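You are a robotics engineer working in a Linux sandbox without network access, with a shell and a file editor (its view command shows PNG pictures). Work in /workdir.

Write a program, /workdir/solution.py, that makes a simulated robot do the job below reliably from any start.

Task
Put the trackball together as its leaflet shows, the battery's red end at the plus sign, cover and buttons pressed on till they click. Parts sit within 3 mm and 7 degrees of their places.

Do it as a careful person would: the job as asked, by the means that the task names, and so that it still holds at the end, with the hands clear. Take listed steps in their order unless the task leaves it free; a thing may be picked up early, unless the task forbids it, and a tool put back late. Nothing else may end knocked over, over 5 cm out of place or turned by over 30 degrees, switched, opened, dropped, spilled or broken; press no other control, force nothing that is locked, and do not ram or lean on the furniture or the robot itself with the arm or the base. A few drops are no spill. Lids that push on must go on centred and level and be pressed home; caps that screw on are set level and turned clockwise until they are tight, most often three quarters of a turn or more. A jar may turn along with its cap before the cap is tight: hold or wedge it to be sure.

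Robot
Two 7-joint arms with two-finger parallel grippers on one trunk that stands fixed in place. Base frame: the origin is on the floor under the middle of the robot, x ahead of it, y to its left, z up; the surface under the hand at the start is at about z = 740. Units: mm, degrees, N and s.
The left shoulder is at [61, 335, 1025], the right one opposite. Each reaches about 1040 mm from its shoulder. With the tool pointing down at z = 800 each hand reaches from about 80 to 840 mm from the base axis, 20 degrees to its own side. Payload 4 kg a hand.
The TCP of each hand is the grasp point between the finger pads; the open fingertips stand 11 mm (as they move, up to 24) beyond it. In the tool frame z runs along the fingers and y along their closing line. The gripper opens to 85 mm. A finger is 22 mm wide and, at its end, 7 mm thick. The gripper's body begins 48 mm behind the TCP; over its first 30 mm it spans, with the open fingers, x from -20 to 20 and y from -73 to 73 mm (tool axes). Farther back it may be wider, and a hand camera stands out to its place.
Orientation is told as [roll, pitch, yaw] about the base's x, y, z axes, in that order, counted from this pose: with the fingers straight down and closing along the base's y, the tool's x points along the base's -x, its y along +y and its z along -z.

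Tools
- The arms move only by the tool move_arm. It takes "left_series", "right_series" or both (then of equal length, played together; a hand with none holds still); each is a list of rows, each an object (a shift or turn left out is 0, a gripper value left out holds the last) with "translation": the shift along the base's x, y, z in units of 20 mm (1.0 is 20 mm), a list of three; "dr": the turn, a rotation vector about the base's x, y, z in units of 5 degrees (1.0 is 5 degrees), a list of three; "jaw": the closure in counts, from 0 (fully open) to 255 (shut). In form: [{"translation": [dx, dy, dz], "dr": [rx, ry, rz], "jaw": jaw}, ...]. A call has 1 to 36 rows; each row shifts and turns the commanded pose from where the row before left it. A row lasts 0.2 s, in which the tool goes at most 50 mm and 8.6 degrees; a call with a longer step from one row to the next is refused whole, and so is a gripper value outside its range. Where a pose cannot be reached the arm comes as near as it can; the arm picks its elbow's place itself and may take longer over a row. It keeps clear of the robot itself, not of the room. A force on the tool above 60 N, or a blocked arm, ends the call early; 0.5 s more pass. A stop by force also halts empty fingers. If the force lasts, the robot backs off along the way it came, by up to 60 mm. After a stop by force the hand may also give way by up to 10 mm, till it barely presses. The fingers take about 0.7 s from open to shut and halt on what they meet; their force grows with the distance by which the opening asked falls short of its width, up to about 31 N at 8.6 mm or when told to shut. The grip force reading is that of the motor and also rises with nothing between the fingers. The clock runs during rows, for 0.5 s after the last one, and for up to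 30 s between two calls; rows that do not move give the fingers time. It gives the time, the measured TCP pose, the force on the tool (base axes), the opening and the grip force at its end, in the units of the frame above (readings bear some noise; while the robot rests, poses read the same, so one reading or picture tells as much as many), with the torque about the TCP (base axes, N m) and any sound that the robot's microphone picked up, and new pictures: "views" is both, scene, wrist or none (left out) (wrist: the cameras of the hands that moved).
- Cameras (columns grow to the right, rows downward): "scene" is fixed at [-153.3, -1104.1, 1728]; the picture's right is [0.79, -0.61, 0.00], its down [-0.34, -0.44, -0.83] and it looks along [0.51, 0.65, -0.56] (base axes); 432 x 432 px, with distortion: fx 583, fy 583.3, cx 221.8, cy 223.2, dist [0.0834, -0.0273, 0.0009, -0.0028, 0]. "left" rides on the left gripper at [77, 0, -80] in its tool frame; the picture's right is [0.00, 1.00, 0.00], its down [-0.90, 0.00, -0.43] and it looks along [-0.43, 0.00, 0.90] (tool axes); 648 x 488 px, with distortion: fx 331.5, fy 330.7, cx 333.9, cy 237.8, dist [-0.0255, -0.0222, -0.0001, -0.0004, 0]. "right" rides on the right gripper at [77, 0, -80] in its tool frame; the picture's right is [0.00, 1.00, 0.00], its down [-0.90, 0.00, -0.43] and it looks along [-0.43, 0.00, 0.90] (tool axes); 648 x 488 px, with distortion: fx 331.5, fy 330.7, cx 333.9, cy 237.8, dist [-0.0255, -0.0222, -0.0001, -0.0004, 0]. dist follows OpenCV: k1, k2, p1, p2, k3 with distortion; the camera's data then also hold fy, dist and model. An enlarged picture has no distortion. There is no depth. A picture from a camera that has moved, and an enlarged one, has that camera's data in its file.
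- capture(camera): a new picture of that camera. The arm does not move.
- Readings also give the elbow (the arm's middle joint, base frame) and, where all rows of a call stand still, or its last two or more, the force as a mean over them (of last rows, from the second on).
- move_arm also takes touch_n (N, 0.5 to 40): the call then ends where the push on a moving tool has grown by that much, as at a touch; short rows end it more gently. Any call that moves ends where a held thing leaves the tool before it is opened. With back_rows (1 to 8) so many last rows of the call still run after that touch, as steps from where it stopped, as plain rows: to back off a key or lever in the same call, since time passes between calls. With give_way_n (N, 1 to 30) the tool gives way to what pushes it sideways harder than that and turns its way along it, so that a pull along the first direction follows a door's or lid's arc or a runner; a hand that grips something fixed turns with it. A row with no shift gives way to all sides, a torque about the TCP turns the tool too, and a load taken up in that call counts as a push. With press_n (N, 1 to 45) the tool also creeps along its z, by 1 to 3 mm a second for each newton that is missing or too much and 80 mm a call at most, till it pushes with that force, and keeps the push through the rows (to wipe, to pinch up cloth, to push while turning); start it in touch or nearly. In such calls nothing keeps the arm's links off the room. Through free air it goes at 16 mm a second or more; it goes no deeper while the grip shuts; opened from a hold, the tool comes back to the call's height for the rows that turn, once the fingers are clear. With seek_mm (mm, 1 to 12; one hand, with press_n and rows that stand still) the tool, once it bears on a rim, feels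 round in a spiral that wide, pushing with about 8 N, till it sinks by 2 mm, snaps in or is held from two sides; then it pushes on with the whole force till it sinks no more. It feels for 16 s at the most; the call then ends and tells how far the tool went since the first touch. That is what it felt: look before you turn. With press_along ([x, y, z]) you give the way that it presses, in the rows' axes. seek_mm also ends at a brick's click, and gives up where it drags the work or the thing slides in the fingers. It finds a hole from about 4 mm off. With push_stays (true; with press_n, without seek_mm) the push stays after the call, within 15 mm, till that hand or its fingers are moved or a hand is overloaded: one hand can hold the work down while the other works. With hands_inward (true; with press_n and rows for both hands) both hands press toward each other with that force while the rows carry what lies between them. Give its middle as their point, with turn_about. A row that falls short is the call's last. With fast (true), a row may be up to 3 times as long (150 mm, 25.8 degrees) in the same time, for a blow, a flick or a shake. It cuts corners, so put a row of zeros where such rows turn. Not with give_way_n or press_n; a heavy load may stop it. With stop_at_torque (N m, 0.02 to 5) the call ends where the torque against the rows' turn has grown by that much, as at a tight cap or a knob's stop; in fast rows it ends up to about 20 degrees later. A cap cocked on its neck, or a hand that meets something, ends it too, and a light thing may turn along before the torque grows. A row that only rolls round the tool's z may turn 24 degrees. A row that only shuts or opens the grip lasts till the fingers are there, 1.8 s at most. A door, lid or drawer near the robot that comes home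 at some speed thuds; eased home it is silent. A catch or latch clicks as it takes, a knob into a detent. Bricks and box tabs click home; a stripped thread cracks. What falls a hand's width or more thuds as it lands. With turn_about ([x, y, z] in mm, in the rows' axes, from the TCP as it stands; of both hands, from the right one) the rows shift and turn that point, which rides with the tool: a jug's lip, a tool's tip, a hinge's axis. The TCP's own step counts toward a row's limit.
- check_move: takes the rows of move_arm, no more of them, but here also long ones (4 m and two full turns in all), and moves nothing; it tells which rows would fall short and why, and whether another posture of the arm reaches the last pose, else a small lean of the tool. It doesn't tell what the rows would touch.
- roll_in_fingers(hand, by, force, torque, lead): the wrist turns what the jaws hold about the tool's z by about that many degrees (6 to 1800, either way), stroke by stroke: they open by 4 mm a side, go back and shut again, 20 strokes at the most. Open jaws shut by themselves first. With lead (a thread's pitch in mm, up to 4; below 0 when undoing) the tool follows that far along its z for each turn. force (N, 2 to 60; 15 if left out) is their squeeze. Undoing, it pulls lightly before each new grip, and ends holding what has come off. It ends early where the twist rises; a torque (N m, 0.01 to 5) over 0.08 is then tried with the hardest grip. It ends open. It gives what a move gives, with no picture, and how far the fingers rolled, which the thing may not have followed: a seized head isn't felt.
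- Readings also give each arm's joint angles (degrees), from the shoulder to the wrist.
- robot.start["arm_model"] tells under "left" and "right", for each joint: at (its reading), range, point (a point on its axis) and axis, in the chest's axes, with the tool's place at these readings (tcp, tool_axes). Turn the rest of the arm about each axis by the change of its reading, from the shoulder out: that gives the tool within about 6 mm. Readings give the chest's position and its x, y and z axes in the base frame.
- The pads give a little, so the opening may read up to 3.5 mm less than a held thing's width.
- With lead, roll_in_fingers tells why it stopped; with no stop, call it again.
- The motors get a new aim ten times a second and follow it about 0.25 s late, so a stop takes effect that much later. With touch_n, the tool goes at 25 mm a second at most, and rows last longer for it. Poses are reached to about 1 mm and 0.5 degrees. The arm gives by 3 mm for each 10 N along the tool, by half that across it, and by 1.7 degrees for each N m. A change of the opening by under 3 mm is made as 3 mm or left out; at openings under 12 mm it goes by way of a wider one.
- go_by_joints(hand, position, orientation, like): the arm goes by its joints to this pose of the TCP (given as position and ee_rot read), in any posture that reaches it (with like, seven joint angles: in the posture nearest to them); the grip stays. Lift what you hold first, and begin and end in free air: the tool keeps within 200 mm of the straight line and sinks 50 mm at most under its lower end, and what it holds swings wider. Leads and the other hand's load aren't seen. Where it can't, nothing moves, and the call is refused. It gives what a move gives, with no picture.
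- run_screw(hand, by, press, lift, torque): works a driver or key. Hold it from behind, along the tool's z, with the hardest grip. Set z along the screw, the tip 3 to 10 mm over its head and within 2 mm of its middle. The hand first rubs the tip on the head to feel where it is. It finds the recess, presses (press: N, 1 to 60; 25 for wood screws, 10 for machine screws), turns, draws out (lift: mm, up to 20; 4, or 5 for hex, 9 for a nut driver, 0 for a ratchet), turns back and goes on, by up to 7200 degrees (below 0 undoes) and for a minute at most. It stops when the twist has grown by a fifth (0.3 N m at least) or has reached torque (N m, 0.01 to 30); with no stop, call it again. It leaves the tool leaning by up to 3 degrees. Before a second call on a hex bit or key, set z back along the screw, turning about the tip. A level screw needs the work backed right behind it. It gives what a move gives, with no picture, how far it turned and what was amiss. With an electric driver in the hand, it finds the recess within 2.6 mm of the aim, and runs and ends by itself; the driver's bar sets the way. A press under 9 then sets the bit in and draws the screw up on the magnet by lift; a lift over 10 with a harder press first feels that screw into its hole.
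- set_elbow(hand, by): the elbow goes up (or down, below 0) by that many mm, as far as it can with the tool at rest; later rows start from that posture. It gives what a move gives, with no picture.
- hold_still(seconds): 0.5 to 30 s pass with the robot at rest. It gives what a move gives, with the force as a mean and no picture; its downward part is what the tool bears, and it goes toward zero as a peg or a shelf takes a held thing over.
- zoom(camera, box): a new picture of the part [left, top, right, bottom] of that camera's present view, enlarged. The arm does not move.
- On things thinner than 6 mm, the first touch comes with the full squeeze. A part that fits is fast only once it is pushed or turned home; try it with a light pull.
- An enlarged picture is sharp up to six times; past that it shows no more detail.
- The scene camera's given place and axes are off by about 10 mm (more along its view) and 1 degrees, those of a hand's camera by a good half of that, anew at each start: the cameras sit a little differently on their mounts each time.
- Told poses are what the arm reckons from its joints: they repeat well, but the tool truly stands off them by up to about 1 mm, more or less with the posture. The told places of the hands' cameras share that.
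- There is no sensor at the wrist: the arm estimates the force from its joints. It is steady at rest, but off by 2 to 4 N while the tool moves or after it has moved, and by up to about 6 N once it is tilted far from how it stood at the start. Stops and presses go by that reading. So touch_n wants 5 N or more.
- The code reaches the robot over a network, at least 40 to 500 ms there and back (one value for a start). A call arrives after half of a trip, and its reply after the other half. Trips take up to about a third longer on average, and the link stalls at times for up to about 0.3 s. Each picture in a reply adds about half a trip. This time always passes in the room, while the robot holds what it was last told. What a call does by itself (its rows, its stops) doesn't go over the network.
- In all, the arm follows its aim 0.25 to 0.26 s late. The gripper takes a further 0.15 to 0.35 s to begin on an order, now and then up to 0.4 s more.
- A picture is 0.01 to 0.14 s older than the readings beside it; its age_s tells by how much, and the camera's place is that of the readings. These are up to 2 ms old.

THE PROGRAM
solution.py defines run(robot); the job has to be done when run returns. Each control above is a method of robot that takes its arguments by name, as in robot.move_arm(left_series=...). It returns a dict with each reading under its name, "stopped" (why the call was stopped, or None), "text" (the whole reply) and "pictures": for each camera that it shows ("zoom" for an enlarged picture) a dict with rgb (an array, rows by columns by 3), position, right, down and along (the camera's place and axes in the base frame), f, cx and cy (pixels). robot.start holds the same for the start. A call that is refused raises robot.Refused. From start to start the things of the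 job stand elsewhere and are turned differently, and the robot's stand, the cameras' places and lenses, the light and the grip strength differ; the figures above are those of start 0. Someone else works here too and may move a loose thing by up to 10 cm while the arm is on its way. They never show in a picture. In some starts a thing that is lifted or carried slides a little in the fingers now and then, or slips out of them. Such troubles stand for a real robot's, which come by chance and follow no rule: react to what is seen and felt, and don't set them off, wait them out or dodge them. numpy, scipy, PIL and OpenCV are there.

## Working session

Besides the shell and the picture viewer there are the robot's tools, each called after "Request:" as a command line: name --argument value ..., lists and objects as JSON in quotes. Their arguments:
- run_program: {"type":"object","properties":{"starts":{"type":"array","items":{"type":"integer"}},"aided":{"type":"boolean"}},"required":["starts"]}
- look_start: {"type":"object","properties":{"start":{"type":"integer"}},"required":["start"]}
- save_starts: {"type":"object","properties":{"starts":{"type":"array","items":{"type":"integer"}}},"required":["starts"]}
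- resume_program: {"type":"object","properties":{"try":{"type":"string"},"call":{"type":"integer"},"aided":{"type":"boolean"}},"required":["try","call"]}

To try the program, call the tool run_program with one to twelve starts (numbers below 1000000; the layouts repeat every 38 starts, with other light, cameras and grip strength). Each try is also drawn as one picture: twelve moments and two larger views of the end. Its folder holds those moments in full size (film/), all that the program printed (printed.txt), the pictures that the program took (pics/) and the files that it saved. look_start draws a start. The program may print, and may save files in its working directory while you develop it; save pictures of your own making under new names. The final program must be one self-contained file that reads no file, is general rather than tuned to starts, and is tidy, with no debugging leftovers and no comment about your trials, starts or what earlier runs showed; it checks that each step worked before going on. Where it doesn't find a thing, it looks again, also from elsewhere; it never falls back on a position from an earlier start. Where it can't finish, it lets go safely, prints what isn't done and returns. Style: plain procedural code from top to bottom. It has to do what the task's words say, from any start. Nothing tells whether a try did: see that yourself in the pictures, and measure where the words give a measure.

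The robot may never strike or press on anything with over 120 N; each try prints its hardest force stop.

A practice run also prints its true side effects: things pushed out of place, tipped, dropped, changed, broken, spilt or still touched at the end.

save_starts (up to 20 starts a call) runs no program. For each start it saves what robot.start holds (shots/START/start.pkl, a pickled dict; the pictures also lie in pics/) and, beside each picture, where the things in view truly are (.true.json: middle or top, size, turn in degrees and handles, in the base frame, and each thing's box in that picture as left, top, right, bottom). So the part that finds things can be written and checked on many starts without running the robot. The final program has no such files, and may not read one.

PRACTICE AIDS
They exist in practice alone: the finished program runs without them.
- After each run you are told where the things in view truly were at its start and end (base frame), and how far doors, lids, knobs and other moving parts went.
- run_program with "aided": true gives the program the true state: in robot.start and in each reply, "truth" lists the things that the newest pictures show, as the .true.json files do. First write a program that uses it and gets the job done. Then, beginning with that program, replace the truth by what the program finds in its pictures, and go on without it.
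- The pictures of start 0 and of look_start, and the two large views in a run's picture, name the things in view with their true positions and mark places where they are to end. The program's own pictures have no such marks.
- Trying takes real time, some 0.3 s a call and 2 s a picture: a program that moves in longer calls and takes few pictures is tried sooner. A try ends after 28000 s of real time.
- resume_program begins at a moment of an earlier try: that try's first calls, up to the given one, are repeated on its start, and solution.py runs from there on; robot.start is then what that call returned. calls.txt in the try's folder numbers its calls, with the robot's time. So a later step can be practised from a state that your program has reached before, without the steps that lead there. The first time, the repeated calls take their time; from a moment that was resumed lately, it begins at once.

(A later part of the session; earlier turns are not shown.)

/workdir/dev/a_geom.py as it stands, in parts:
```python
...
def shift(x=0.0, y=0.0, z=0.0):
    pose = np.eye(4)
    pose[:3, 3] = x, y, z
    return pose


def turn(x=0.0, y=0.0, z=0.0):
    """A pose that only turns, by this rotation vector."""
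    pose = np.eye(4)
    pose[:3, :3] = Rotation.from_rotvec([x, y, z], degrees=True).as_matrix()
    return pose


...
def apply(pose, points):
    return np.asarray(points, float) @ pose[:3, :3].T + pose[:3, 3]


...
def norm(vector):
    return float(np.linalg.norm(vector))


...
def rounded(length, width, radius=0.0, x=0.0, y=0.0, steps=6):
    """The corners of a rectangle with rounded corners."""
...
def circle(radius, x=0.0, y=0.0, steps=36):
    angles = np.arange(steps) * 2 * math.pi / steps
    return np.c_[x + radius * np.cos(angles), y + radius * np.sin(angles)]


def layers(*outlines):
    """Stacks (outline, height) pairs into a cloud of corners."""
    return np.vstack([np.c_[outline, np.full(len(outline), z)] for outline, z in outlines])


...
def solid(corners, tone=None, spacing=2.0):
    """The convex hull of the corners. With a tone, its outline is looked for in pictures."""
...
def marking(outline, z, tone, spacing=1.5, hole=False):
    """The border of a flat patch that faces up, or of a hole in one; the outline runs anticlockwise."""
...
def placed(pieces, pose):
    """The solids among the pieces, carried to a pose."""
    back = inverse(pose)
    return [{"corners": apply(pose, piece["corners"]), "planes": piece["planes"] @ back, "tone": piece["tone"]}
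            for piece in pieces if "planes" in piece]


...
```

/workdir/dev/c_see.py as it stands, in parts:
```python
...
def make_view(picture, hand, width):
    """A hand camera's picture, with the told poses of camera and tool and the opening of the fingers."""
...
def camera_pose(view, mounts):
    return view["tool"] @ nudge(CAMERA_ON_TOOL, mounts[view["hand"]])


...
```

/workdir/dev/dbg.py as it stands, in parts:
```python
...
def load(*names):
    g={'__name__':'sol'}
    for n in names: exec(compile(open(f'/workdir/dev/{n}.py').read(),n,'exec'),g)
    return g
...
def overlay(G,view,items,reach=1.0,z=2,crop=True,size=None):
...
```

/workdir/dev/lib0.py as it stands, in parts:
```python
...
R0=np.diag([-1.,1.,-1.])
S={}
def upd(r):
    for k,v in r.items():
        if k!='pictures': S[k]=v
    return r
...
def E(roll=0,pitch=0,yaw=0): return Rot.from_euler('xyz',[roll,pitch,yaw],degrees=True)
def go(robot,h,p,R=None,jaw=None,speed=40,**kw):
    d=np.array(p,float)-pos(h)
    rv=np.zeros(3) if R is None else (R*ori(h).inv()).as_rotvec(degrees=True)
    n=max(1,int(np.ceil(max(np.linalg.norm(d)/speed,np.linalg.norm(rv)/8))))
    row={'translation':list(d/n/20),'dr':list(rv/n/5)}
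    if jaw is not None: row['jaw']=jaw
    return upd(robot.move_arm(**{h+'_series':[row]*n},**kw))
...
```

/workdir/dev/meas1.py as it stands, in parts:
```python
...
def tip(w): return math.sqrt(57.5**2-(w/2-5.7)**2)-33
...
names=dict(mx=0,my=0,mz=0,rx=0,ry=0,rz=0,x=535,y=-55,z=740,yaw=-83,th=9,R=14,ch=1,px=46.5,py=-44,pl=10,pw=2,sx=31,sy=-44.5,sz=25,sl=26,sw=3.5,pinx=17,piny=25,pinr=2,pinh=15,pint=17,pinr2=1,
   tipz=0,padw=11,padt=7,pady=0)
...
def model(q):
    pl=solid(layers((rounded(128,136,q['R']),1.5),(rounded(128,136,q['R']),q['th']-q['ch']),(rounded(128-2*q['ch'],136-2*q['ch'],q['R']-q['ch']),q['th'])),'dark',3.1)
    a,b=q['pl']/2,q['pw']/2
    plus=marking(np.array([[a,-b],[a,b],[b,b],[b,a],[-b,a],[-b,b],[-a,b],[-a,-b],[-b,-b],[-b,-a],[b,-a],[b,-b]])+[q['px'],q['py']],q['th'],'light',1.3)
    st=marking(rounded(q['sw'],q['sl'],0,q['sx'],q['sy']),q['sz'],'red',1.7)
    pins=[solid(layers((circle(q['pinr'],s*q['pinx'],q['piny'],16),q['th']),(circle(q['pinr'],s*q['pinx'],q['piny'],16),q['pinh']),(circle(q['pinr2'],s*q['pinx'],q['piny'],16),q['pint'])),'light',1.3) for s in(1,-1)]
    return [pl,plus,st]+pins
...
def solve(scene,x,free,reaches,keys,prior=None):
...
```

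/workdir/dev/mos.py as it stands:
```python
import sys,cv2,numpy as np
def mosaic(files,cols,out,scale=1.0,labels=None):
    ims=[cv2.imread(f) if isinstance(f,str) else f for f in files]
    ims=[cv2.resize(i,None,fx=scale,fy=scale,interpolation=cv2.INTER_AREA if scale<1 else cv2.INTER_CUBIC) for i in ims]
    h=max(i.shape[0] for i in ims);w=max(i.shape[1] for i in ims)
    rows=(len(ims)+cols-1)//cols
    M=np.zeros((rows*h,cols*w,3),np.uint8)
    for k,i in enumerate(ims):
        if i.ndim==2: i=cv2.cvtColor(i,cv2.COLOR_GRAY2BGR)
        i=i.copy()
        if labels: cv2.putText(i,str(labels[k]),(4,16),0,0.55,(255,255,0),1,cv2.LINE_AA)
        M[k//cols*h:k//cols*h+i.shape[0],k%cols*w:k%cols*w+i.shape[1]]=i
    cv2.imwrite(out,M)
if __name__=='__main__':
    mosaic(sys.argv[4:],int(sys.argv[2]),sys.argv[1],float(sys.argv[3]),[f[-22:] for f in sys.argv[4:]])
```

View /tmp/m.png

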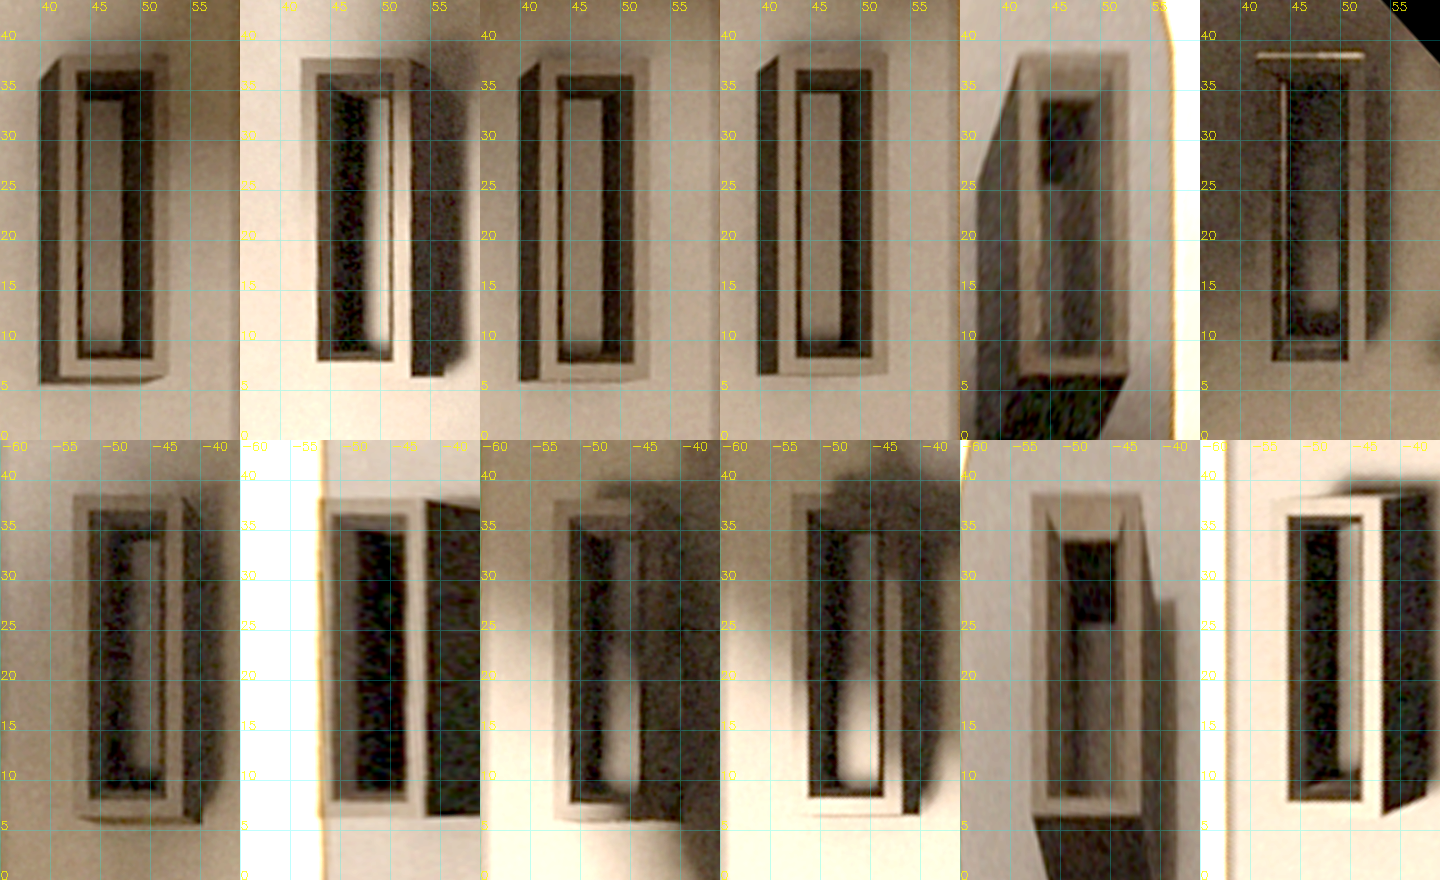

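```bash
cd /workdir/dev; cat >> dbg.py <<'E'
import json,glob
def pics(run):
    out=[]
    for f in sorted(glob.glob(f'/workdir/runs/{run}*/pics/*.png')):
        j=json.load(open(f[:-4]+'.json'));j['rgb']=cv2.imread(f)[...,::-1].copy();j['name']=os.path.basename(f)[:-4];out.append(j)
    return out
E
cat > m4.py <<'E'
from meas1 import *
PP=[p for p in pics('006') if not p['name'].startswith('000')]
VV=[];h='left'
for p in PP:
    if 'zoom' not in p['name']: h=p['name'][4:]
    VV.append((make_view(p,h,85.2),'zoom' in p['name']))
Z=[v for v,z in VV if z];F=[v for v,z in VV if not z]
def pads(w):
    t=tip(w)-1;o=rounded(21.6,75,4.5,0,t-37.5);o[:,1]=np.maximum(o[:,1],t-37.5)
    return [solid(layers((o,w/2+0.1),(o,w/2+6.8))[:,[0,2,1]]*[1,s,1],'dark',1.5) for s in(1,-1)]
def padblock(w):
    t=tip(w)
    return [solid(box(-8,8,w/2+7,w/2+14,t-60,t-8)*[1,s,1]) for s in(1,-1)]+[solid(box(-20,20,-70,70,-90,t-38))]
def run(hand,names,model,groups):
    keys=['mx','my','mz','rx','ry','rz']+list(names);x=np.array([0]*6+list(names.values()),float)
    def scene(x):
        q=dict(zip(keys,x));M={hand:x[:6]};T=[]
        for (m,pose),idx in zip(model(q),groups):
            T+=[(Z[i],camera_pose(Z[i],M),m,pose,[]) for i in idx]
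        T+=[(v,camera_pose(v,M),PADS,v['tool'],placed(PB,v['tool'])) for v in [f for f in F if f['hand']==hand][:6]]
        return T
    x=solve(scene,x,keys[:3],[9,7,5],keys)
    x=solve(scene,x,[k for k in keys if k[0] in'mr' and len(k)==2 or k[-1] in 'XYA'],[5,4,3,2],keys)
    x=solve(scene,x,keys,[2,1.5,1,0.7,0.5],keys)
    T=scene(x)
    return [overlay(G,t[0],[t[1:]],size=420) for t in T[:sum(map(len,groups))]],dict(zip(keys,x))
PADS=pads(85.2);PB=padblock(85.2)
def left(q):
    cup=[solid(layers((circle(q['cR'],steps=48),1),(circle(q['cR'],steps=48),q['cH'])),'white',4)]
    hole=[marking(circle(q['hR']),q['hZ'],'white',3,True)]
    sen=[solid(box(-q['sL'],q['sL'],-q['sW'],q['sW'],0.3,q['sT']),'green',1.7),solid(box(-q['kL'],q['kL'],-q['sW'],q['sW'],q['sT'],q['kH']),'dark',1.7),marking(circle(q['dR'],steps=16),q['kH'],'red'),
         marking(circle(q['oR'],q['oD'],0,16),q['sT'],'green',1.5,True),marking(circle(q['oR'],-q['oD'],0,16),q['sT'],'green',1.5,True)]
    cyl=lambda a,b,r:layers((circle(r,steps=32),a),(circle(r,steps=32),b))[:,[2,0,1]]
    bat=[solid(cyl(-25,q['b1'],q['bR']),'blue',1.7),solid(cyl(q['b1'],q['b2'],q['bR2']),'red',1.7)]
    cp=shift(q['cX'],q['cY'],740.3)
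    return [(cup,cp),(hole,cp),(sen,shift(q['sX'],q['sY'],740.3)@turn(z=q['sA'])),(bat,shift(q['bX'],q['bY'],747.3)@turn(z=q['bA']))]
def right(q):
    L,W,R,b=q['vL'],q['vW'],q['vR'],q['vB']
    cov=[solid(layers((rounded(L,W,R),q['v0']),(rounded(L,W,R),q['v1']),(rounded(L-2*b,W-2*b,R-b),24)),'green',2.3),solid(box(-q['wL'],q['wL'],-q['wW'],q['wW'],0,q['v0']),'green',2.3)]
    L,W,R,b=q['bL'],q['bW'],q['bR'],q['bB']
    btn=[solid(layers((rounded(L-2*q['bC'],W-2*q['bC'],R-q['bC']),q['b0']),(rounded(L,W,R),q['b00']),(rounded(L,W,R),q['b1']),(rounded(L-2*b,W-2*b,R-b),22)),'orange',1.7),solid(box(-q['tL'],q['tL'],-q['tW'],q['tW'],q['t0'],10),'dark',1.7)]
    side=turn(x=90)@shift(0,0,-11)
    return [(cov,shift(q['cX'],q['cY'],740.3)@turn(z=q['cA'])),(btn,shift(q['1X'],q['1Y'],750.3)@turn(z=q['1A'])@side),(btn,shift(q['2X'],q['2Y'],750.3)@turn(z=q['2A'])@side)]
if __name__=='__main__':
  o,q=run('left',dict(cX=517,cY=216,cR=26,cH=15.5,hR=13,hZ=3,sX=508,sY=123,sA=138,sL=22,sW=12,sT=1.6,kL=9,kH=10,dR=3,oR=2.75,oD=17,bX=632,bY=205,bA=119,b1=12,b2=23.5,bR=7,bR2=7.1),left,[(0,1,2),(0,),(3,4,5),(6,7)])
  o2,q=run('right',dict(cX=514,cY=-162,cA=-125,vL=78,vW=38,vR=8,vB=2,v0=18,v1=22,wL=36,wW=16,**{'1X':567,'1Y':-49,'1A':-51,'2X':601,'2Y':-143,'2A':-20},bL=52,bW=20,bR=5,bB=2,bC=1,b0=10,b00=11,b1=20,tL=13,tW=2.5,t0=0.5),right,[(10,11,12),(13,14,15,16),(17,18)])
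  mosaic([o[i] for i in(0,1,4,6,7,8)]+[o2[i] for i in (0,1,2,3,6,7)],4,'/tmp/m.png')
E
python3 m4.py | grep -v med
```

```text
{'mx': -3.0, 'my': -6.22, 'mz': -3.53, 'rx': 0.0, 'ry': 0.0, 'rz': 0.0, 'cX': 517.0, 'cY': 216.0, 'cR': 26.0, 'cH': 15.5, 'hR': 13.0, 'hZ': 3.0, 'sX': 508.0, 'sY': 123.0, 'sA': 138.0, 'sL': 22.0, 'sW': 12.0, 'sT': 1.6, 'kL': 9.0, 'kH': 10.0, 'dR': 3.0, 'oR': 2.75, 'oD': 17.0, 'bX': 632.0, 'bY': 205.0, 'bA': 119.0, 'b1': 12.0, 'b2': 23.5, 'bR': 7.0, 'bR2': 7.1}
{'mx': -3.1, 'my': -5.03, 'mz': -3.33, 'rx': 0.57, 'ry': -0.2, 'rz': 0.03, 'cX': 519.68, 'cY': 216.37, 'cR': 26.0, 'cH': 15.5, 'hR': 13.0, 'hZ': 3.0, 'sX': 508.92, 'sY': 122.96, 'sA': 138.0, 'sL': 22.0, 'sW': 12.0, 'sT': 1.6, 'kL': 9.0, 'kH': 10.0, 'dR': 3.0, 'oR': 2.75, 'oD': 17.0, 'bX': 634.8, 'bY': 204.85, 'bA': 119.28, 'b1': 12.0, 'b2': 23.5, 'bR': 7.0, 'bR2': 7.1}
{'mx': -4.21, 'my': -5.77, 'mz': -4.17, 'rx': 0.33, 'ry': 0.52, 'rz': -0.17, 'cX': 519.14, 'cY': 216.39, 'cR': 26.14, 'cH': 14.95, 'hR': 13.99, 'hZ': 3.35, 'sX': 509.33, 'sY': 123.72, 'sA': 138.27, 'sL': 21.99, 'sW': 12.0, 'sT': -1.41, 'kL': 9.03, 'kH': 8.2, 'dR': 3.1, 'oR': 2.75, 'oD': 17.0, 'bX': 633.74, 'bY': 205.77, 'bA': 119.1, 'b1': 10.99, 'b2': 22.94, 'bR': 6.9, 'bR2': 7.04}
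{'mx': 0.59, 'my': -3.81, 'mz': -6.03, 'rx': 0.0, 'ry': 0.0, 'rz': 0.0, 'cX': 514.0, 'cY': -162.0, 'cA': -125.0, 'vL': 78.0, 'vW': 38.0, 'vR': 8.0, 'vB': 2.0, 'v0': 18.0, 'v1': 22.0, 'wL': 36.0, 'wW': 16.0, '1X': 567.0, '1Y': -49.0, '1A': -51.0, '2X': 601.0, '2Y': -143.0, '2A': -20.0, 'bL': 52.0, 'bW': 20.0, 'bR': 5.0, 'bB': 2.0, 'bC': 1.0, 'b0': 10.0, 'b00': 11.0, 'b1': 20.0, 'tL': 13.0, 'tW': 2.5, 't0': 0.5}
{'mx': 0.09, 'my': -4.28, 'mz': -5.76, 'rx': -0.33, 'ry': 0.08, 'rz': 0.4, 'cX': 514.38, 'cY': -163.0, 'cA': -125.47, 'vL': 78.0, 'vW': 38.0, 'vR': 8.0, 'vB': 2.0, 'v0': 18.0, 'v1': 22.0, 'wL': 36.0, 'wW': 16.0, '1X': 567.32, '1Y': -49.33, '1A': -59.53, '2X': 601.48, '2Y': -143.44, '2A': -28.77, 'bL': 52.0, 'bW': 20.0, 'bR': 5.0, 'bB': 2.0, 'bC': 1.0, 'b0': 10.0, 'b00': 11.0, 'b1': 20.0, 'tL': 13.0, 'tW': 2.5, 't0': 0.5}
{'mx': -0.0, 'my': -4.49, 'mz': -6.06, 'rx': -0.38, 'ry': 0.21, 'rz': 0.32, 'cX': 514.11, 'cY': -163.19, 'cA': -125.43, 'vL': 77.71, 'vW': 38.11, 'vR': 8.0, 'vB': 1.81, 'v0': 20.42, 'v1': 20.66, 'wL': 36.52, 'wW': 16.79, '1X': 567.15, '1Y': -49.25, '1A': -59.04, '2X': 601.04, '2Y': -143.72, '2A': -28.58, 'bL': 52.17, 'bW': 20.22, 'bR': 5.15, 'bB': 1.34, 'bC': 1.67, 'b0': 9.03, 'b00': 11.74, 'b1': 19.31, 'tL': 13.11, 'tW': 2.02, 't0': 0.03}
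```

View /tmp/m.png

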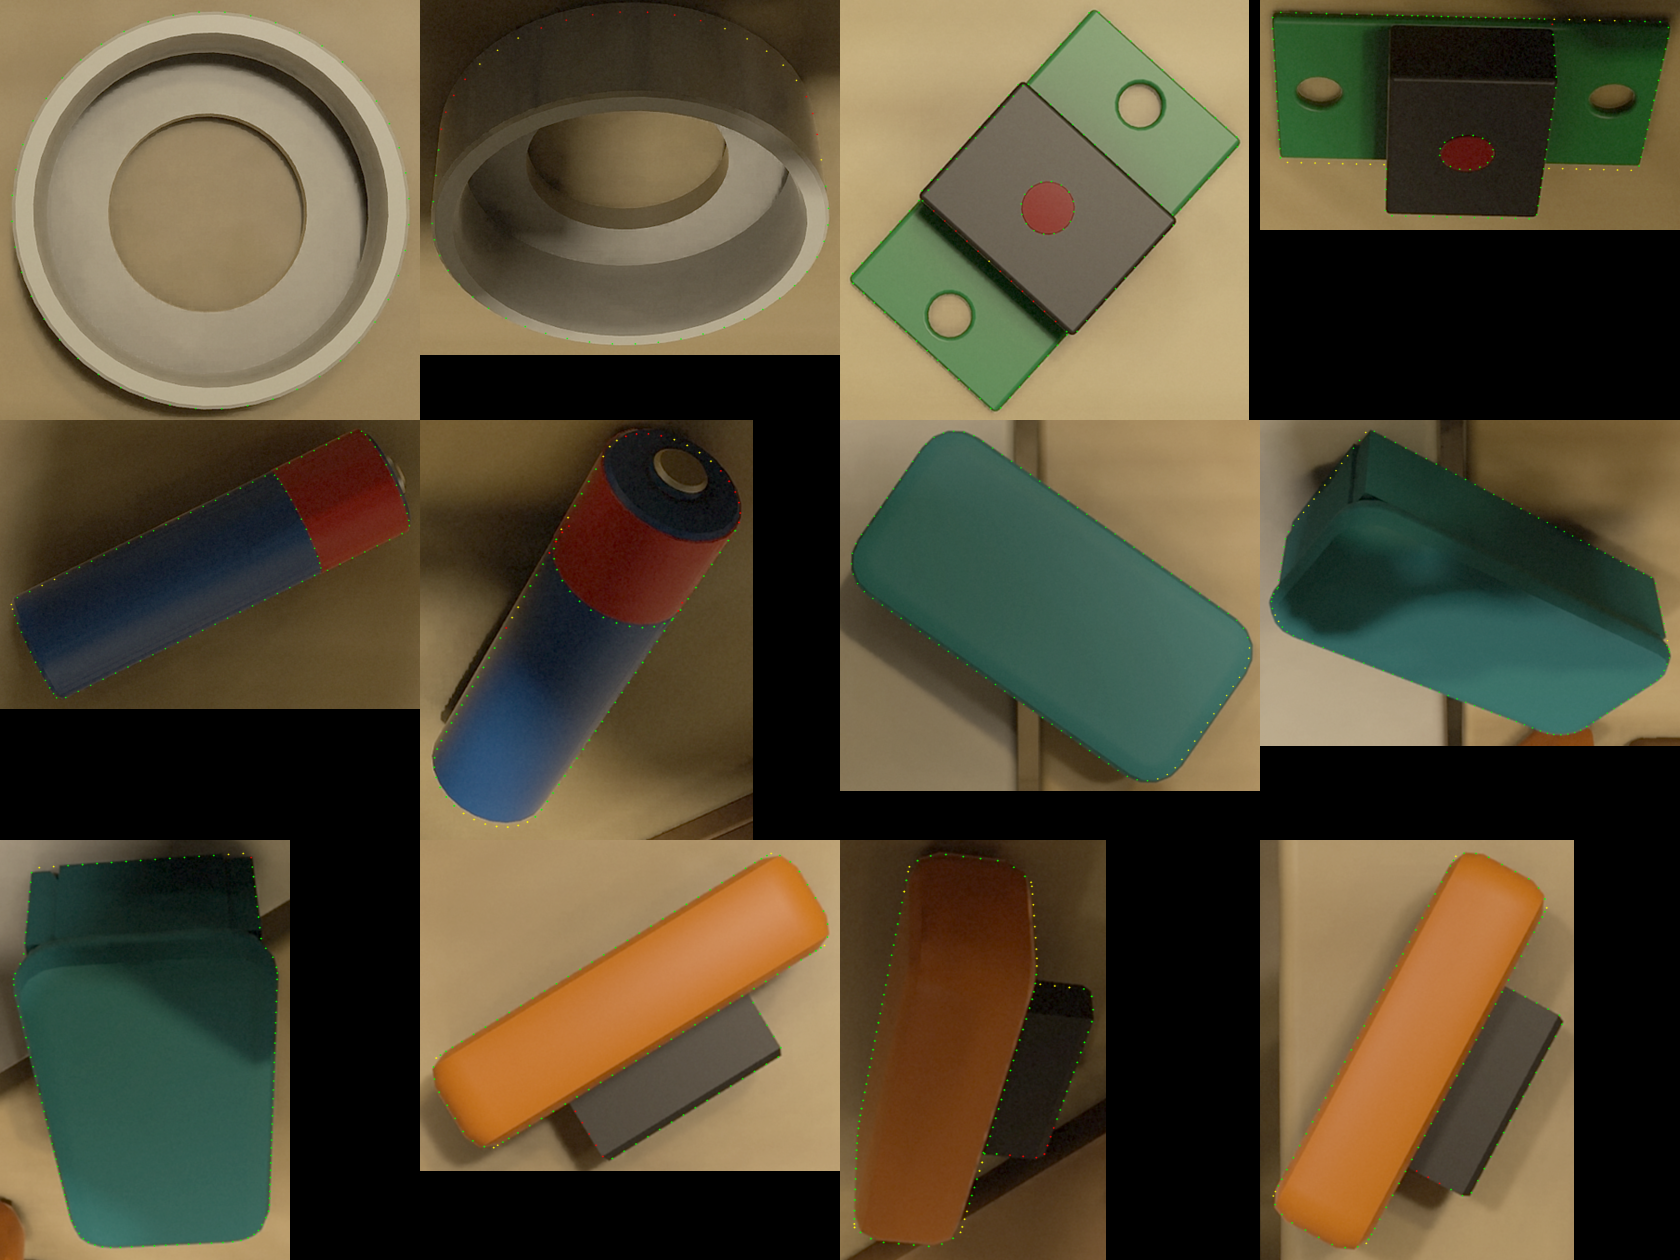

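```bash
cd /workdir
cat > dev/e4.py <<'E'
import time
def posture(hand,p,R,swivel=0):
    side=1 if hand=='left' else -1
    T=R.as_matrix()@R0
    s=np.array([60,330*side,1025.]);w=np.array(p)-309.5*T[:,2];d=w-s;L=np.linalg.norm(d);d/=L
    a=(421**2-314.5**2+L*L)/(2*L);up=np.array([0,0,1.])-d*d[2];up/=np.linalg.norm(up)
    up=Rot.from_rotvec(d*swivel*-side,degrees=True).apply(up)
    e=s+a*d+np.sqrt(max(421**2-a*a,1))*up
    U=lambda v:v/np.linalg.norm(v)
    u,f,z=U(e-s),U(w-e),T[:,2]
    ang=lambda a,b,n:np.degrees(np.arctan2(np.cross(a,b)@n,a@b))
    a2,a4,a6=U(np.cross([0,0,1],u)),U(np.cross(u,f)),U(np.cross(f,z))
    return np.array([-side*np.degrees(np.arctan2(u[1],u[0])),np.degrees(np.arccos(u[2])),side*ang(a2,a4,u),ang(u,f,a4),side*ang(a4,a6,f),ang(f,z,a6),side*ang(a6,-T[:,1],z)]),L
def run(robot):
    upd(robot.start)
    def show(h,tag): print(tag,S['clock'],S[h+'_position'],S[h+'_ee_rot'],S[h+'_joint angles'],S[h+'_elbow'],S['stopped'],S[h+'_ft_force'])
    def gj(h,p,e,sw=0):
        q,L=posture(h,p,E(*e),sw)
        try: upd(robot.go_by_joints(hand=h,position=list(map(float,p)),orientation=list(map(float,e)),like=list(q)))
        except robot.Refused as x: print('refused',x)
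        print('  want',q.round(),round(L));show(h,'gj')
    gj('right',[450,-400,1000],[0,0,-30])
    gj('left',[560,60,900],[0,0,20])
    print(S['text'])
    for yaw in (90,160,230,290,200,110,20):
        go(robot,'left',[560,60,900],E(0,0,yaw));show('left','yaw')
    go(robot,'left',[520,250,900],E(0,0,70));show('left','mv')
    go(robot,'left',[600,-100,900],E(0,0,20));show('left','mv')
    gj('left',[600,-100,900],[0,0,20])
    for x in (620,635,645,655):
        go(robot,'left',[x,-100,850],E(0,0,20));show('left','far');print(posture('left',[x,-100,850],E())[1])
    r=robot.check_move(left_series=[{'translation':[2,0,0]}]);print(r)
    gj('left',[470,110,900],[0,0,20])
    go(robot,'left',[470,110,775],E(0,0,20),jaw=185)
    r=upd(robot.move_arm(left_series=[{'translation':[0,0,-0.05]}]*20,touch_n=6));show('left','touch');print(r['text'])
    r=upd(robot.hold_still(seconds=0.6));show('left','still')
    for k in range(6):
        upd(robot.move_arm(left_series=[{'translation':[0,0,0.025]},{},{},{}]));show('left','up')
    p=robot.capture(camera='left')['pictures']['left'];print(p['position'],p['along'],S['left_grip_width'])
    go(robot,'left',[470,110,900],E(0,0,20))
    gj('left',[470,200,900],[0,0,200]);gj('left',[470,200,900],[0,-55,60]);gj('left',[470,200,900],[0,35,60])
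E
cat dev/lib0.py dev/e4.py > solution.py
```

```text
(no output)
```

Request:
run_program --starts '[39]'

```text
start 39: the program ran to its end; ended at 70 s after 32 calls; force stops 0; side effects: none; picture: runs/008_start39/film.png
truly, at the start (base frame, mm): trackball base middle [535.0, -55.0, 754.0], turned -83.0 degrees; sensor board middle [636.0, 159.0, 745.0], turned -83.0 degrees; blue battery middle [632.0, 75.0, 751.0], turned -111.0 degrees; bearing cup middle [555.0, 136.0, 748.0], turned 15.0 degrees; trackball ball middle [630.0, -231.0, 762.0], turned -30.0 degrees; palm cover middle [467.0, -200.0, 752.0], turned -19.0 degrees; click button middle [555.0, -166.0, 758.0], turned -92.0 degrees; click button middle [554.0, -210.0, 758.0], turned -92.0 degrees; card cradle middle [632.0, 75.0, 744.0], turned -111.0 degrees; wax tin middle [501.0, 255.0, 758.0], turned -90.0 degrees; trackball leaflet middle [782.0, -40.0, 873.0], turned -90.0 degrees; oil bottle middle [501.0, 328.0, 778.0], turned -90.0 degrees; green damper box middle [496.0, -385.0, 758.0], turned -93.0 degrees; red spring box middle [401.0, -385.0, 758.0], turned -85.0 degrees; button holder middle [555.0, -188.0, 747.0], turned -92.0 degrees; yellow switch box middle [306.0, -385.0, 758.0], turned -98.0 degrees
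truly, at the end (base frame, mm): trackball base middle [535.0, -55.0, 754.0], turned -83.0 degrees; sensor board middle [636.0, 159.0, 745.0], turned -83.0 degrees; blue battery middle [632.0, 75.0, 751.0], turned -111.0 degrees; bearing cup middle [555.0, 136.0, 748.0], turned 15.0 degrees; trackball ball middle [630.0, -231.0, 762.0], turned -30.0 degrees; palm cover middle [467.0, -200.0, 752.0], turned -19.0 degrees; click button middle [555.0, -166.0, 758.0], turned -92.0 degrees; click button middle [554.0, -210.0, 758.0], turned -92.0 degrees; wax tin middle [501.0, 255.0, 758.0], turned -90.0 degrees; oil bottle middle [501.0, 328.0, 778.0], turned -90.0 degrees; green damper box middle [496.0, -385.0, 758.0], turned -93.0 degrees; red spring box middle [401.0, -385.0, 758.0], turned -85.0 degrees; card cradle middle [632.0, 75.0, 744.0], turned -111.0 degrees; orange stabiliser box middle [486.0, -495.0, 758.0], turned -87.0 degrees; purple cable box middle [391.0, -495.0, 758.0], turned -96.0 degrees; yellow switch box middle [306.0, -385.0, 758.0], turned -98.0 degrees
8]
left_ee_rot: [-0.1, -0.1, 20.0]
left_ft_force: [-1.5, 0.9, 0.9]
left_wrist_torque: [-0.03, -0.04, 0.0]
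left_grip_width: 23.2
left_grip_force: 0.5
left_joint angles: [28.1, 43.0, 0.1, 102.6, -0.1, 34.3, 132.0]
left_elbow: [315.9, 198.9, 1333.0]
right_position: [449.9, -399.7, 999.8]
right_ee_rot: [-0.1, 0.2, -29.7]
right_ft_force: [-0.5, 0.7, 0.6]
right_wrist_torque: [0.13, -0.01, -0.13]
right_grip_width: 85.2
right_grip_force: 0.1
right_joint angles: [-11.3, 14.8, -1.3, 98.1, 0.4, 67.3, 160.2]
right_elbow: [164.2, -356.1, 1431.8]
left joints allow a turn about the tool's z of: [100.0, -360.0]
chest position: [-0.1, -0.1, 1024.9]
chest axes: [[1.0, 0.0, 0.0], [0.0, 1.0, 0.0], [0.0, 0.0, 1.0]]
stopped in row 15 (left hand): the force on the tool changed by as much as was asked; the commanded pose now lies on the row's line, as far along as the tool got
still 46.0 [470.1, 109.5, 763.9] [-0.2, -0.1, 20.0] [28.1, 43.0, 0.1, 102.6, -0.1, 34.2, 132.0] [315.2, 199.0, 1333.0] None [-1.1, 0.6, 0.3]
up 47.4 [470.1, 109.5, 763.9] [-0.2, -0.1, 20.0] [28.1, 43.0, 0.1, 102.6, -0.1, 34.2, 132.0] [315.1, 200.3, 1332.9] None [-1.2, 0.6, 0.3]
up 48.9 [470.3, 109.5, 764.9] [-0.2, -0.1, 20.0] [28.1, 42.9, 0.0, 102.6, -0.1, 34.3, 132.0] [315.1, 200.3, 1332.9] None [-1.0, -0.3, -0.8]
up 50.3 [470.2, 109.5, 764.9] [-0.2, -0.1, 20.0] [28.1, 42.9, 0.0, 102.6, -0.1, 34.3, 132.0] [315.1, 200.3, 1332.9] None [-1.0, -0.3, -0.8]
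up 51.8 [470.3, 109.4, 765.8] [-0.2, -0.1, 20.0] [28.1, 42.7, 0.0, 102.6, -0.1, 34.4, 132.0] [313.9, 199.9, 1334.0] None [-1.4, -0.5, -1.4]
up 53.2 [470.3, 109.4, 765.8] [-0.2, -0.1, 20.0] [28.1, 42.7, 0.0, 102.6, -0.1, 34.4, 132.0] [313.9, 199.9, 1334.0] None [-1.4, -0.4, -1.5]
up 54.7 [470.1, 109.3, 766.9] [-0.2, -0.1, 20.0] [28.1, 42.6, 0.0, 102.6, -0.1, 34.6, 131.9] [314.1, 201.0, 1334.0] None [-0.6, 0.6, -1.5]
[396.9  82.1 845.5] [ 0.4095  0.1453 -0.9007] 23.2
  want [ 18.  26.  -0. 102.   0.  52. -38.] 468
gj 65.7 [470.0, 199.7, 900.4] [0.0, 0.1, -160.0] [18.3, 25.7, 1.1, 102.5, -0.5, 51.7, -37.0] [235.0, 278.0, 1404.1] None [-0.1, 0.1, 0.4]
  want [ 51.  41.  -0. 106.  54.  71.  33.] 453
gj 70.0 [470.3, 200.1, 900.4] [0.1, -55.0, 60.2] [50.2, 41.5, -0.7, 105.1, 54.0, 71.9, 32.6] [242.0, 119.1, 1340.0] None [-1.5, 3.5, -1.4]
refused it found no way there; nothing moved
  want [ -3.  38.   0.  92. -30.  73. 138.] 516
gj 70.0 [470.3, 200.1, 900.4] [0.1, -55.0, 60.2] [50.2, 41.5, -0.7, 105.1, 54.0, 71.9, 32.6] [242.0, 119.1, 1340.0] None [-1.5, 3.5, -1.4]
```

```bash
cd /workdir; cat runs/008*/printed.txt | grep -v -E '^(right_|chest)'
```

```text
  want [-10.  15.  -0.  98.  -0.  67. 160.] 488
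gj 4.3 [449.8, -399.8, 999.9] [0.0, 0.2, -29.8] [-11.3, 14.8, -1.2, 98.1, 0.3, 67.3, 160.3] [164.0, -356.1, 1431.9] None [-0.7, 0.2, 0.8]
  want [ 28.  42.   0.  72.  -0.  66. 132.] 597
gj 6.3 [560.3, 59.8, 899.6] [0.0, 0.1, 20.0] [27.2, 42.1, -2.0, 72.0, 1.5, 66.0, 130.8] [313.1, 206.0, 1337.1] None [0.7, 1.8, 0.2]
clock: 6.3
left_position: [560.3, 59.8, 899.6]
left_ee_rot: [0.0, 0.1, 20.0]
left_ft_force: [0.7, 1.8, 0.2]
left_wrist_torque: [-0.32, 0.25, -0.04]
left_grip_width: 85.2
left_grip_force: 0.1
left_joint angles: [27.2, 42.1, -2.0, 72.0, 1.5, 66.0, 130.8]
left_elbow: [313.1, 206.0, 1337.1]
yaw 8.8 [559.8, 59.6, 899.6] [0.1, -0.4, 90.2] [36.6, 42.4, 15.5, 72.3, -11.0, 67.0, 69.2] [291.9, 165.0, 1333.9] None [-0.6, 1.6, -0.3]
yaw 11.2 [560.0, 60.1, 899.6] [-0.2, 0.3, 159.9] [45.1, 44.1, 32.2, 73.5, -23.2, 68.6, 8.2] [272.8, 124.9, 1324.9] None [-0.1, 0.9, 0.2]
yaw 13.7 [560.3, 59.9, 899.9] [0.1, 0.2, -130.1] [52.1, 48.0, 48.3, 73.6, -35.3, 73.2, -53.7] [260.0, 85.2, 1303.0] None [1.3, 0.1, -0.1]
yaw 15.9 [560.1, 59.7, 899.3] [0.0, 0.0, -69.8] [56.5, 52.4, 60.5, 73.6, -44.7, 78.3, -108.2] [253.1, 54.0, 1277.0] None [1.3, 0.1, -1.1]
yaw 19.0 [560.7, 60.1, 901.2] [-0.3, -0.1, -160.3] [49.0, 46.4, 41.4, 72.6, -30.1, 72.1, -27.1] [266.9, 101.9, 1311.9] None [-0.4, 1.2, 0.7]
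yaw 22.1 [558.9, 59.5, 900.1] [0.2, -0.2, 110.2] [38.3, 42.6, 19.1, 72.5, -13.8, 67.4, 51.2] [288.1, 156.9, 1332.9] None [-0.5, 0.1, -0.3]
yaw 25.1 [560.0, 59.8, 900.4] [-0.1, 0.0, 19.8] [26.3, 42.0, -3.6, 72.1, 2.6, 65.9, 130.2] [314.9, 210.2, 1338.1] None [0.4, -0.5, -1.1]
mv 27.2 [519.5, 250.7, 899.6] [-0.1, 0.1, 70.4] [16.7, 29.8, 10.6, 95.7, -6.6, 55.1, 106.0] [263.1, 274.9, 1389.1] None [0.6, -0.3, -0.8]
mv 29.7 [599.6, -101.5, 899.6] [0.5, 0.1, 19.6] [38.1, 64.4, -2.3, 25.2, 2.2, 90.9, 121.3] [361.9, 100.0, 1206.9] None [-0.3, 1.5, -0.6]
  want [ 39.  63.  -0.  28.   0.  89. 121.] 715
gj 30.6 [600.4, -100.1, 899.4] [0.0, -0.2, 20.2] [38.0, 63.3, -2.2, 27.6, 2.2, 89.0, 120.8] [359.1, 103.0, 1214.0] None [-0.1, 0.4, -1.6]
far 31.6 [619.4, -100.0, 850.4] [-0.1, 0.3, 19.7] [36.8, 68.9, -2.6, 24.2, 2.1, 87.0, 122.4] [376.9, 99.2, 1175.9] None [0.0, 1.5, 0.6]
718.7421303917004
far 32.6 [635.4, -100.1, 850.3] [0.2, -0.1, 20.1] [36.6, 74.4, -2.1, 11.6, 2.2, 94.1, 122.9] [389.0, 93.1, 1138.0] None [-0.5, 1.0, -0.9]
730.4897329873979
far 33.7 [643.8, -99.3, 849.3] [-0.5, -0.1, 20.1] [36.1, 77.5, -2.1, 4.7, 1.9, 97.3, 123.6] [395.1, 92.9, 1116.1] None [-1.5, -0.3, -1.0]
738.3869243154296
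far 34.6 [643.8, -99.4, 849.6] [-0.6, -0.2, 20.1] [36.0, 77.0, -2.1, 5.8, 1.9, 96.6, 123.6] [395.0, 93.1, 1119.9] None [-1.1, -0.4, -1.0]
746.3345429497418
{'stopped': None, 'text': 'left hand would fall short: row 1 (row 1: joint 4 at its end (1 is at the shoulder); short by 37.0 mm and 0.0 degrees; no clear posture reaches the last pose from here; it does with the tool turned by [-28.0, -10.0, 0.0] degrees about the base axes)', 'left hand would fall short': 'row 1 (row 1: joint 4 at its end (1 is at the shoulder); short by 37.0 mm and 0.0 degrees; no clear posture reaches the last pose from here; it does with the tool turned by [-28.0, -10.0, 0.0] degrees about the base axes)', 'pictures': {}}
  want [ 28.  30.  -0.  96.   0.  55. 132.] 501
gj 39.6 [470.1, 110.2, 900.6] [0.2, 0.0, 20.1] [28.4, 29.7, 0.3, 95.3, 0.0, 55.2, 131.8] [246.0, 235.9, 1390.2] None [2.4, -1.4, -0.4]
touch 44.8 [469.9, 109.7, 763.8] [-0.1, -0.1, 20.0] [28.1, 43.0, 0.1, 102.6, -0.1, 34.3, 132.0] [315.9, 198.9, 1333.0] stopped in row 15 (left hand): the force on the tool changed by as much as was asked; the commanded pose now lies on the row's line, as far along as the tool got [-1.5, 0.9, 0.9]
clock: 44.8
left_position: [469.9, 109.7, 763.8]
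left_ee_rot: [-0.1, -0.1, 20.0]
left_ft_force: [-1.5, 0.9, 0.9]
left_wrist_torque: [-0.03, -0.04, 0.0]
left_grip_width: 23.2
left_grip_force: 0.5
left_joint angles: [28.1, 43.0, 0.1, 102.6, -0.1, 34.3, 132.0]
left_elbow: [315.9, 198.9, 1333.0]
left joints allow a turn about the tool's z of: [100.0, -360.0]
stopped in row 15 (left hand): the force on the tool changed by as much as was asked; the commanded pose now lies on the row's line, as far along as the tool got
still 46.0 [470.1, 109.5, 763.9] [-0.2, -0.1, 20.0] [28.1, 43.0, 0.1, 102.6, -0.1, 34.2, 132.0] [315.2, 199.0, 1333.0] None [-1.1, 0.6, 0.3]
up 47.4 [470.1, 109.5, 763.9] [-0.2, -0.1, 20.0] [28.1, 43.0, 0.1, 102.6, -0.1, 34.2, 132.0] [315.1, 200.3, 1332.9] None [-1.2, 0.6, 0.3]
up 48.9 [470.3, 109.5, 764.9] [-0.2, -0.1, 20.0] [28.1, 42.9, 0.0, 102.6, -0.1, 34.3, 132.0] [315.1, 200.3, 1332.9] None [-1.0, -0.3, -0.8]
up 50.3 [470.2, 109.5, 764.9] [-0.2, -0.1, 20.0] [28.1, 42.9, 0.0, 102.6, -0.1, 34.3, 132.0] [315.1, 200.3, 1332.9] None [-1.0, -0.3, -0.8]
up 51.8 [470.3, 109.4, 765.8] [-0.2, -0.1, 20.0] [28.1, 42.7, 0.0, 102.6, -0.1, 34.4, 132.0] [313.9, 199.9, 1334.0] None [-1.4, -0.5, -1.4]
up 53.2 [470.3, 109.4, 765.8] [-0.2, -0.1, 20.0] [28.1, 42.7, 0.0, 102.6, -0.1, 34.4, 132.0] [313.9, 199.9, 1334.0] None [-1.4, -0.4, -1.5]
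up 54.7 [470.1, 109.3, 766.9] [-0.2, -0.1, 20.0] [28.1, 42.6, 0.0, 102.6, -0.1, 34.6, 131.9] [314.1, 201.0, 1334.0] None [-0.6, 0.6, -1.5]
[396.9  82.1 845.5] [ 0.4095  0.1453 -0.9007] 23.2
  want [ 18.  26.  -0. 102.   0.  52. -38.] 468
gj 65.7 [470.0, 199.7, 900.4] [0.0, 0.1, -160.0] [18.3, 25.7, 1.1, 102.5, -0.5, 51.7, -37.0] [235.0, 278.0, 1404.1] None [-0.1, 0.1, 0.4]
  want [ 51.  41.  -0. 106.  54.  71.  33.] 453
gj 70.0 [470.3, 200.1, 900.4] [0.1, -55.0, 60.2] [50.2, 41.5, -0.7, 105.1, 54.0, 71.9, 32.6] [242.0, 119.1, 1340.0] None [-1.5, 3.5, -1.4]
refused it found no way there; nothing moved
  want [ -3.  38.   0.  92. -30.  73. 138.] 516
gj 70.0 [470.3, 200.1, 900.4] [0.1, -55.0, 60.2] [50.2, 41.5, -0.7, 105.1, 54.0, 71.9, 32.6] [242.0, 119.1, 1340.0] None [-1.5, 3.5, -1.4]
```

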